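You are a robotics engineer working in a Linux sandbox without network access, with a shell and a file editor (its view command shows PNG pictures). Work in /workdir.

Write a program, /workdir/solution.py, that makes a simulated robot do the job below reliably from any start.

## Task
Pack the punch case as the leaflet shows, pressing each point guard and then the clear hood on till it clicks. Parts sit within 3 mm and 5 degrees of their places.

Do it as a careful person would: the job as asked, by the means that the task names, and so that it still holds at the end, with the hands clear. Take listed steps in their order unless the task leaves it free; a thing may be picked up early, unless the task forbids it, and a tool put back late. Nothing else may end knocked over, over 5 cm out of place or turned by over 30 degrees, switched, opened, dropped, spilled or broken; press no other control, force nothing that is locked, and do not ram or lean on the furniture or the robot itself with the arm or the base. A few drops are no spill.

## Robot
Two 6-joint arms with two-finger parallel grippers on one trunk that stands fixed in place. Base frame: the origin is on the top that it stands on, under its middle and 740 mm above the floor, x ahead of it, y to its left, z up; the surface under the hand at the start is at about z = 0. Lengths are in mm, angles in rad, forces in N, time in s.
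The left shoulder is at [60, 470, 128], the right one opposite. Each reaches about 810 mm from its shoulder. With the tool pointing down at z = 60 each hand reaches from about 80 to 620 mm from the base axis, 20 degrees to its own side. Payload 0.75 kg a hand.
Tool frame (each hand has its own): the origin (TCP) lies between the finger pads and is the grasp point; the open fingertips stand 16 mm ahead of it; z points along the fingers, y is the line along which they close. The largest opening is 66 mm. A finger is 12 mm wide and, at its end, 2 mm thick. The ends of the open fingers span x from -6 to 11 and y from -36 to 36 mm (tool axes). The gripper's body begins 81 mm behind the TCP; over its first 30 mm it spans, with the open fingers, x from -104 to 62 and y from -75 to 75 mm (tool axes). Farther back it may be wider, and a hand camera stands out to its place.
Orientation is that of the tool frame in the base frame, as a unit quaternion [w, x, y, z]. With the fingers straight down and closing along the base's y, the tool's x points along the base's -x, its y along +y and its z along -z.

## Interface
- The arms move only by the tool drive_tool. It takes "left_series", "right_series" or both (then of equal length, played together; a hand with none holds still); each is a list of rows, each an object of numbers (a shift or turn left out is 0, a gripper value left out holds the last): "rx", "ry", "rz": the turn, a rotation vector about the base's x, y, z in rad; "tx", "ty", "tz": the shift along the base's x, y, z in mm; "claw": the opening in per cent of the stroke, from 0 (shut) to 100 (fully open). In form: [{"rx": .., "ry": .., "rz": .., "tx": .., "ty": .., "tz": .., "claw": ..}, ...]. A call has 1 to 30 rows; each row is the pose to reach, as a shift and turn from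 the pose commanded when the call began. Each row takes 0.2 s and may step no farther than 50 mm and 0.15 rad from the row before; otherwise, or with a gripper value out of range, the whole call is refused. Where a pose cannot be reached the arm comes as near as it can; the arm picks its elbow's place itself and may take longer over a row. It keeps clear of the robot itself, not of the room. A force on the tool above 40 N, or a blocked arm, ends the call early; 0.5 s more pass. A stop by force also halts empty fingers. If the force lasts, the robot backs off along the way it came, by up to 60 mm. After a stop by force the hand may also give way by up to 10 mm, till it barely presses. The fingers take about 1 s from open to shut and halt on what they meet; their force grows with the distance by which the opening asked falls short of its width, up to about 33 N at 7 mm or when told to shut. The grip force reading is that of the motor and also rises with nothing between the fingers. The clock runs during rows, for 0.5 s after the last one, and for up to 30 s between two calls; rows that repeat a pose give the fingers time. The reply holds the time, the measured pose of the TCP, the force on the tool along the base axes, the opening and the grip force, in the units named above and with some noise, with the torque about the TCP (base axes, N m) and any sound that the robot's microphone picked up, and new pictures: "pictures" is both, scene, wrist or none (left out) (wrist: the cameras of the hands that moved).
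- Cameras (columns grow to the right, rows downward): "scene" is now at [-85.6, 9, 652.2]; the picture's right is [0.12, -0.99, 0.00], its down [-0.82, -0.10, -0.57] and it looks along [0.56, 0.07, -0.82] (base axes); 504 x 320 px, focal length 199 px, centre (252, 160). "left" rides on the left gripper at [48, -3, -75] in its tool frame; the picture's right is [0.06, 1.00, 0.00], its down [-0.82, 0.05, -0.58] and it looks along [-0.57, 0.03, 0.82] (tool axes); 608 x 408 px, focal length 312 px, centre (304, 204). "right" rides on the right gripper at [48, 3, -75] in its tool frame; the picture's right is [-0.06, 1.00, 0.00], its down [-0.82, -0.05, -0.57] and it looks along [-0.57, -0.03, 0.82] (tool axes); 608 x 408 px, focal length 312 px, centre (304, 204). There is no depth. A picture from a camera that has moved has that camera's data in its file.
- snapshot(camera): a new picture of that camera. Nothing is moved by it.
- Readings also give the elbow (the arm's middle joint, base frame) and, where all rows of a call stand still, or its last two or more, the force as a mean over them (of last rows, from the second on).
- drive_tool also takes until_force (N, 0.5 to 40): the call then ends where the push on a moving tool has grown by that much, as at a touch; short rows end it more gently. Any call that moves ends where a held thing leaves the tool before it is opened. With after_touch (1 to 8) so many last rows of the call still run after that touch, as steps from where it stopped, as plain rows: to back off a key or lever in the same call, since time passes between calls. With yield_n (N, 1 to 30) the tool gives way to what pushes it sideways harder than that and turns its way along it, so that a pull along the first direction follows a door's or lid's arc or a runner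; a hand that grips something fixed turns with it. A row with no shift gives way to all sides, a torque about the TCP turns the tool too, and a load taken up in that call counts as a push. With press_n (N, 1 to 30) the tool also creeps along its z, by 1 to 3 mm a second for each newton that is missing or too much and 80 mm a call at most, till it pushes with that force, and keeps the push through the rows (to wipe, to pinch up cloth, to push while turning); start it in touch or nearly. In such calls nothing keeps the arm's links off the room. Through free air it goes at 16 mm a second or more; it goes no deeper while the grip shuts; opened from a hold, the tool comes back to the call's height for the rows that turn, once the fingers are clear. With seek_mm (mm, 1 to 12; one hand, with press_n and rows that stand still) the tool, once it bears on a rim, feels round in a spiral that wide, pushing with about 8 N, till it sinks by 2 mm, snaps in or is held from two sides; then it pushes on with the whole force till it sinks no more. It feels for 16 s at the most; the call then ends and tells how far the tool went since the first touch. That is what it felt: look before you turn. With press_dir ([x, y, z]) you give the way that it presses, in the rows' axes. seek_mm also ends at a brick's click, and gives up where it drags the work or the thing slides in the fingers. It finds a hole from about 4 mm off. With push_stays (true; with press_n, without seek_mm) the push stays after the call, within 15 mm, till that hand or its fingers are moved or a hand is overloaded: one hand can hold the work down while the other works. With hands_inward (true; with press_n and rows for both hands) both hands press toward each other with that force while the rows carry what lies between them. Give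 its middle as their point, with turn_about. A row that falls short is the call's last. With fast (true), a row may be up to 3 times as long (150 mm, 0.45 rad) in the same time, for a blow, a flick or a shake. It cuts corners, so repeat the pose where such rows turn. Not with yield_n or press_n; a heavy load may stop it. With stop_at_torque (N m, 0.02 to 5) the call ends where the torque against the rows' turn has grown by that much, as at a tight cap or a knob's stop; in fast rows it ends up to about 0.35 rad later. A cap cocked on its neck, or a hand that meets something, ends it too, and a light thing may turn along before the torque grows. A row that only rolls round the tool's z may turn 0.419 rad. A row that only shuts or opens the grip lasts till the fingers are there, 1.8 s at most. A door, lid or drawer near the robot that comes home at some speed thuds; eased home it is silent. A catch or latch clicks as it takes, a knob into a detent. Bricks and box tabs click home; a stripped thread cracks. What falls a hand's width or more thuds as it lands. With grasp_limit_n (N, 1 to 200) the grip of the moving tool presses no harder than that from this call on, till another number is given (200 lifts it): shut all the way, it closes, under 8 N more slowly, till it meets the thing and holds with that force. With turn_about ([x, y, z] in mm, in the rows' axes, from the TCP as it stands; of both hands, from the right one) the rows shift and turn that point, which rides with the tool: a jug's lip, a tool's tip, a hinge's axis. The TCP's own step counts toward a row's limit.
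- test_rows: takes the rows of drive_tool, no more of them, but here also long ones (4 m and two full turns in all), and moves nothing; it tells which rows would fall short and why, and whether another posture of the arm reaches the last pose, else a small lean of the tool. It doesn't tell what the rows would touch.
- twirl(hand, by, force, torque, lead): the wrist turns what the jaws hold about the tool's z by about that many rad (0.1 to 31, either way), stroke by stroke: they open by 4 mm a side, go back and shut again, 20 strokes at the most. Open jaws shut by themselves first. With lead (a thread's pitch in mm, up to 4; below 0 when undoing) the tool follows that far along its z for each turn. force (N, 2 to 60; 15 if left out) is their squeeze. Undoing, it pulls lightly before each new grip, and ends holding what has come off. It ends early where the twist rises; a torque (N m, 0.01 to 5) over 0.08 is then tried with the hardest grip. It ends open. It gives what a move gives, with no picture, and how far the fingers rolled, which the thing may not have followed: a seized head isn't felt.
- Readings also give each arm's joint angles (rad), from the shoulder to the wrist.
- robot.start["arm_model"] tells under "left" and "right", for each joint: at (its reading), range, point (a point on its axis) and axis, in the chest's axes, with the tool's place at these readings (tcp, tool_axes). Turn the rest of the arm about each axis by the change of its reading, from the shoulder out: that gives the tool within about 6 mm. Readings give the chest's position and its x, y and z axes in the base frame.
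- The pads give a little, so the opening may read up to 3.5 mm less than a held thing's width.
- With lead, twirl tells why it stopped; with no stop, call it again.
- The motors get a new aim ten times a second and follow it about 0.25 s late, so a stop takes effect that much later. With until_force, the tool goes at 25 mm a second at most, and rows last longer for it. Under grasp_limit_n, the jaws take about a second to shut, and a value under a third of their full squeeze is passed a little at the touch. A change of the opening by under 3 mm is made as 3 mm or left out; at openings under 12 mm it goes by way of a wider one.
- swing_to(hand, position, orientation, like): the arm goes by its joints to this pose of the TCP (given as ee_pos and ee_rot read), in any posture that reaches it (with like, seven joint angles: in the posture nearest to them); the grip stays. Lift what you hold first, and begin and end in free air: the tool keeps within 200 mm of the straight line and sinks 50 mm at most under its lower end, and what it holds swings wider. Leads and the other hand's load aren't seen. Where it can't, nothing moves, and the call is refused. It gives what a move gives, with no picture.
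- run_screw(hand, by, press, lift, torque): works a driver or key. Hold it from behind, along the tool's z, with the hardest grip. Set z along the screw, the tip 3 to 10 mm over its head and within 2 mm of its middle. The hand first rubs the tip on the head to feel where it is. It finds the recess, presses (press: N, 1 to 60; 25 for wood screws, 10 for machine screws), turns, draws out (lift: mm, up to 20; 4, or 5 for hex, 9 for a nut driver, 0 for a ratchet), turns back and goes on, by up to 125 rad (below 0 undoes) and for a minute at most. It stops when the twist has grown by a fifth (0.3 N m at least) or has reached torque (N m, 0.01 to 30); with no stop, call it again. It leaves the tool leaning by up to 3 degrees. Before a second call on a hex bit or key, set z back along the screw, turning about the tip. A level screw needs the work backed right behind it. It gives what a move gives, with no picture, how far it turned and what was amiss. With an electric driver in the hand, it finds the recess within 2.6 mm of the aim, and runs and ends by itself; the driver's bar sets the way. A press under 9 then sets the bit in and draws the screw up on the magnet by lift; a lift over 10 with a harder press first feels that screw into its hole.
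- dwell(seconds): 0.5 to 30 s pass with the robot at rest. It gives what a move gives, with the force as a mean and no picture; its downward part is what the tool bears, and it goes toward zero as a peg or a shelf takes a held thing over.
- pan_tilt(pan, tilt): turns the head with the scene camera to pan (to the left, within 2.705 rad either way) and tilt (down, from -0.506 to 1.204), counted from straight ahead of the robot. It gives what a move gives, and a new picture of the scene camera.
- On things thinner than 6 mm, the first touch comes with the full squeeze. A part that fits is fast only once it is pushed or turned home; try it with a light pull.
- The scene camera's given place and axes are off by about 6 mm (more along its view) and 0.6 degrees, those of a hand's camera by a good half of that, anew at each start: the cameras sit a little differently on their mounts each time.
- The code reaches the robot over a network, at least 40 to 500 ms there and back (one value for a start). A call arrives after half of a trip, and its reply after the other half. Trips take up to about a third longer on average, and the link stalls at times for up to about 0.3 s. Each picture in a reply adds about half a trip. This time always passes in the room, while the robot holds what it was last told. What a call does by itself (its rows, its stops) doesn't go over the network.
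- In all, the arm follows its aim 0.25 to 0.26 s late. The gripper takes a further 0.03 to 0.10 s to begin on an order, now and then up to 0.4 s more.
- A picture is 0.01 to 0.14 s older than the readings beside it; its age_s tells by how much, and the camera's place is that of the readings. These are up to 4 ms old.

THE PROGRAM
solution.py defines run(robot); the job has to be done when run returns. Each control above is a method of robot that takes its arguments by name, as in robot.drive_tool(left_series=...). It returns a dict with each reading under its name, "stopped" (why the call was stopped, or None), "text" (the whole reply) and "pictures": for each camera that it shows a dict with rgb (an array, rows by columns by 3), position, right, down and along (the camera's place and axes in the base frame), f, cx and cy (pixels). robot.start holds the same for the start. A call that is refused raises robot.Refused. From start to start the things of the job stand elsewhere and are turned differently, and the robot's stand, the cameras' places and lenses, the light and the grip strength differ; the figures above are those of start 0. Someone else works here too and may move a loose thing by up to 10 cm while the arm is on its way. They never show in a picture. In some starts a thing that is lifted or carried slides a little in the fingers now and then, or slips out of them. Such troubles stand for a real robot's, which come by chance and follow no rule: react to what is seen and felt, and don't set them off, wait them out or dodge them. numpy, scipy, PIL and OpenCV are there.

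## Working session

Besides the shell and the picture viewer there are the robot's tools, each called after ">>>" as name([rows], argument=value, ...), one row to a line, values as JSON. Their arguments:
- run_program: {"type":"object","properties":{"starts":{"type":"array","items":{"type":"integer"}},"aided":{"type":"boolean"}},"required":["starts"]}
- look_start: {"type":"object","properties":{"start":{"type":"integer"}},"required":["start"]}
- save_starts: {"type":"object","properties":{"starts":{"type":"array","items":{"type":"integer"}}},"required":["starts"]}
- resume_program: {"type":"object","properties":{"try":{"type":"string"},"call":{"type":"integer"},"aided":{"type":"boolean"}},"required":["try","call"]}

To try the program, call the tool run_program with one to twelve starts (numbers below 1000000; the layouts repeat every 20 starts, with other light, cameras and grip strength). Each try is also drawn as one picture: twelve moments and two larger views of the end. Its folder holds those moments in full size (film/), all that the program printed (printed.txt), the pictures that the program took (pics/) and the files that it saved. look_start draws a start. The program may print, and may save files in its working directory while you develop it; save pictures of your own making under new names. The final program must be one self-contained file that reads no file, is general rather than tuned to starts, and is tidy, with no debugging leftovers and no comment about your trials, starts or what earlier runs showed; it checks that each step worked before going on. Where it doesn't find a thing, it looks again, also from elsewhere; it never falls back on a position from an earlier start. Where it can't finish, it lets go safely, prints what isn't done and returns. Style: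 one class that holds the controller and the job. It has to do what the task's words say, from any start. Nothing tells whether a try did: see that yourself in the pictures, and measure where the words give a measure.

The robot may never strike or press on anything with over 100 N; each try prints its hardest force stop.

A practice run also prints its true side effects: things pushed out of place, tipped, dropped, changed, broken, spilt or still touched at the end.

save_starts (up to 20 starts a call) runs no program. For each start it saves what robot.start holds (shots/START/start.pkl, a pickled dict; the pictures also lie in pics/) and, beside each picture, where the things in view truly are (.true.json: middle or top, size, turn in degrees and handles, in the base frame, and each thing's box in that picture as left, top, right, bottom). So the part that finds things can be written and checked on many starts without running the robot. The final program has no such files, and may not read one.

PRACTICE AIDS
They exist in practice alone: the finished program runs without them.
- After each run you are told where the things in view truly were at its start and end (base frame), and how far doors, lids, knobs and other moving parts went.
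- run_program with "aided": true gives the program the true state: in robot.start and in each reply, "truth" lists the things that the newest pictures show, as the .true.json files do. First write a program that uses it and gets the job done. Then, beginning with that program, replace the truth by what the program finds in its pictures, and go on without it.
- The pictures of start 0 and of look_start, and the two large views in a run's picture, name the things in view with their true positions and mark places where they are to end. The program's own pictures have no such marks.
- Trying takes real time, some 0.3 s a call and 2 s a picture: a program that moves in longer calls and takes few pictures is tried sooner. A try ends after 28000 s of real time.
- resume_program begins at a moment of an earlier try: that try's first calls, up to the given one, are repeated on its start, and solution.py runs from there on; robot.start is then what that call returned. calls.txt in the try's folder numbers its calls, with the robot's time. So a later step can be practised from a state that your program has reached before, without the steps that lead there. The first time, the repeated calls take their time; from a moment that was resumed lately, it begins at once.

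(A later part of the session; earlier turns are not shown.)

View /workdir/v/m.png

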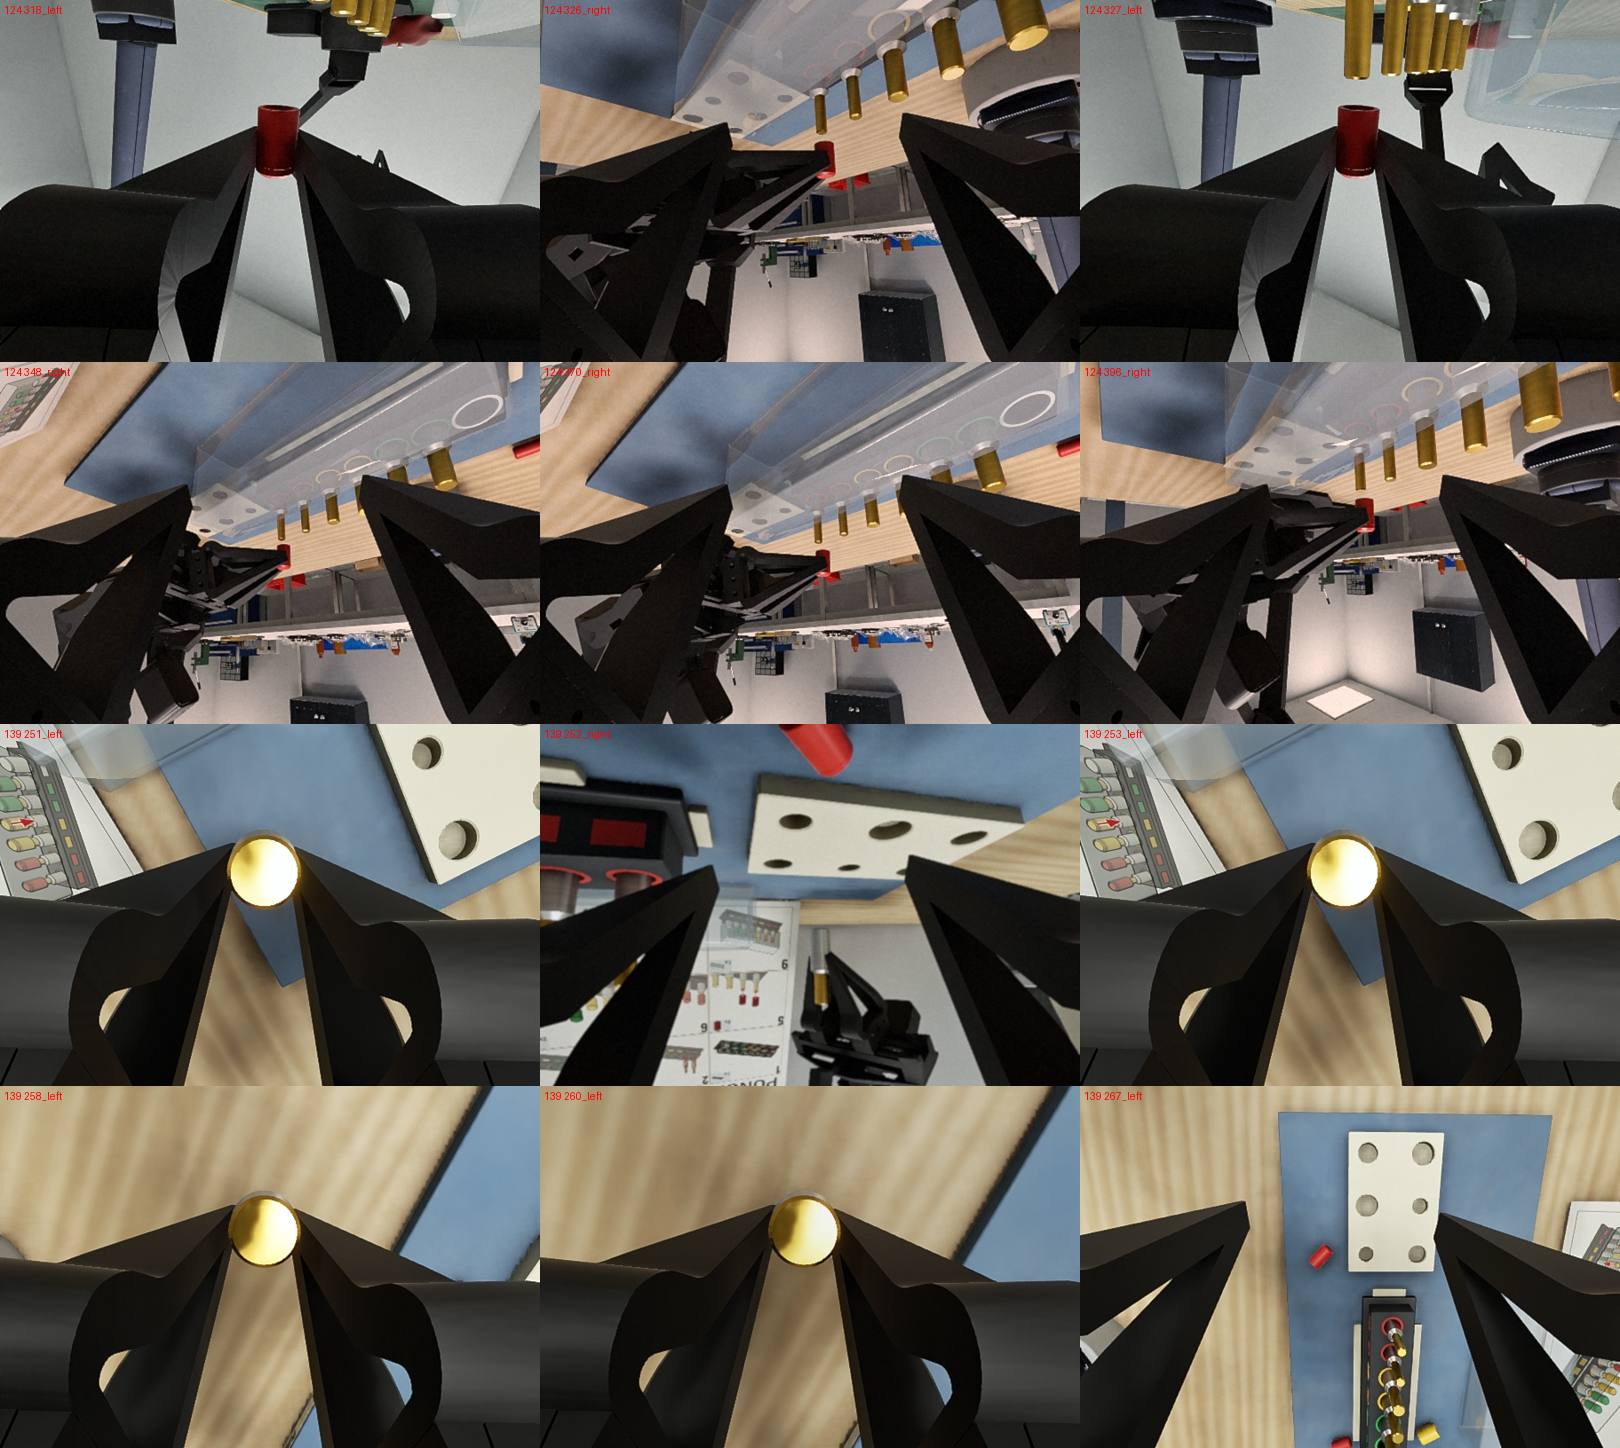

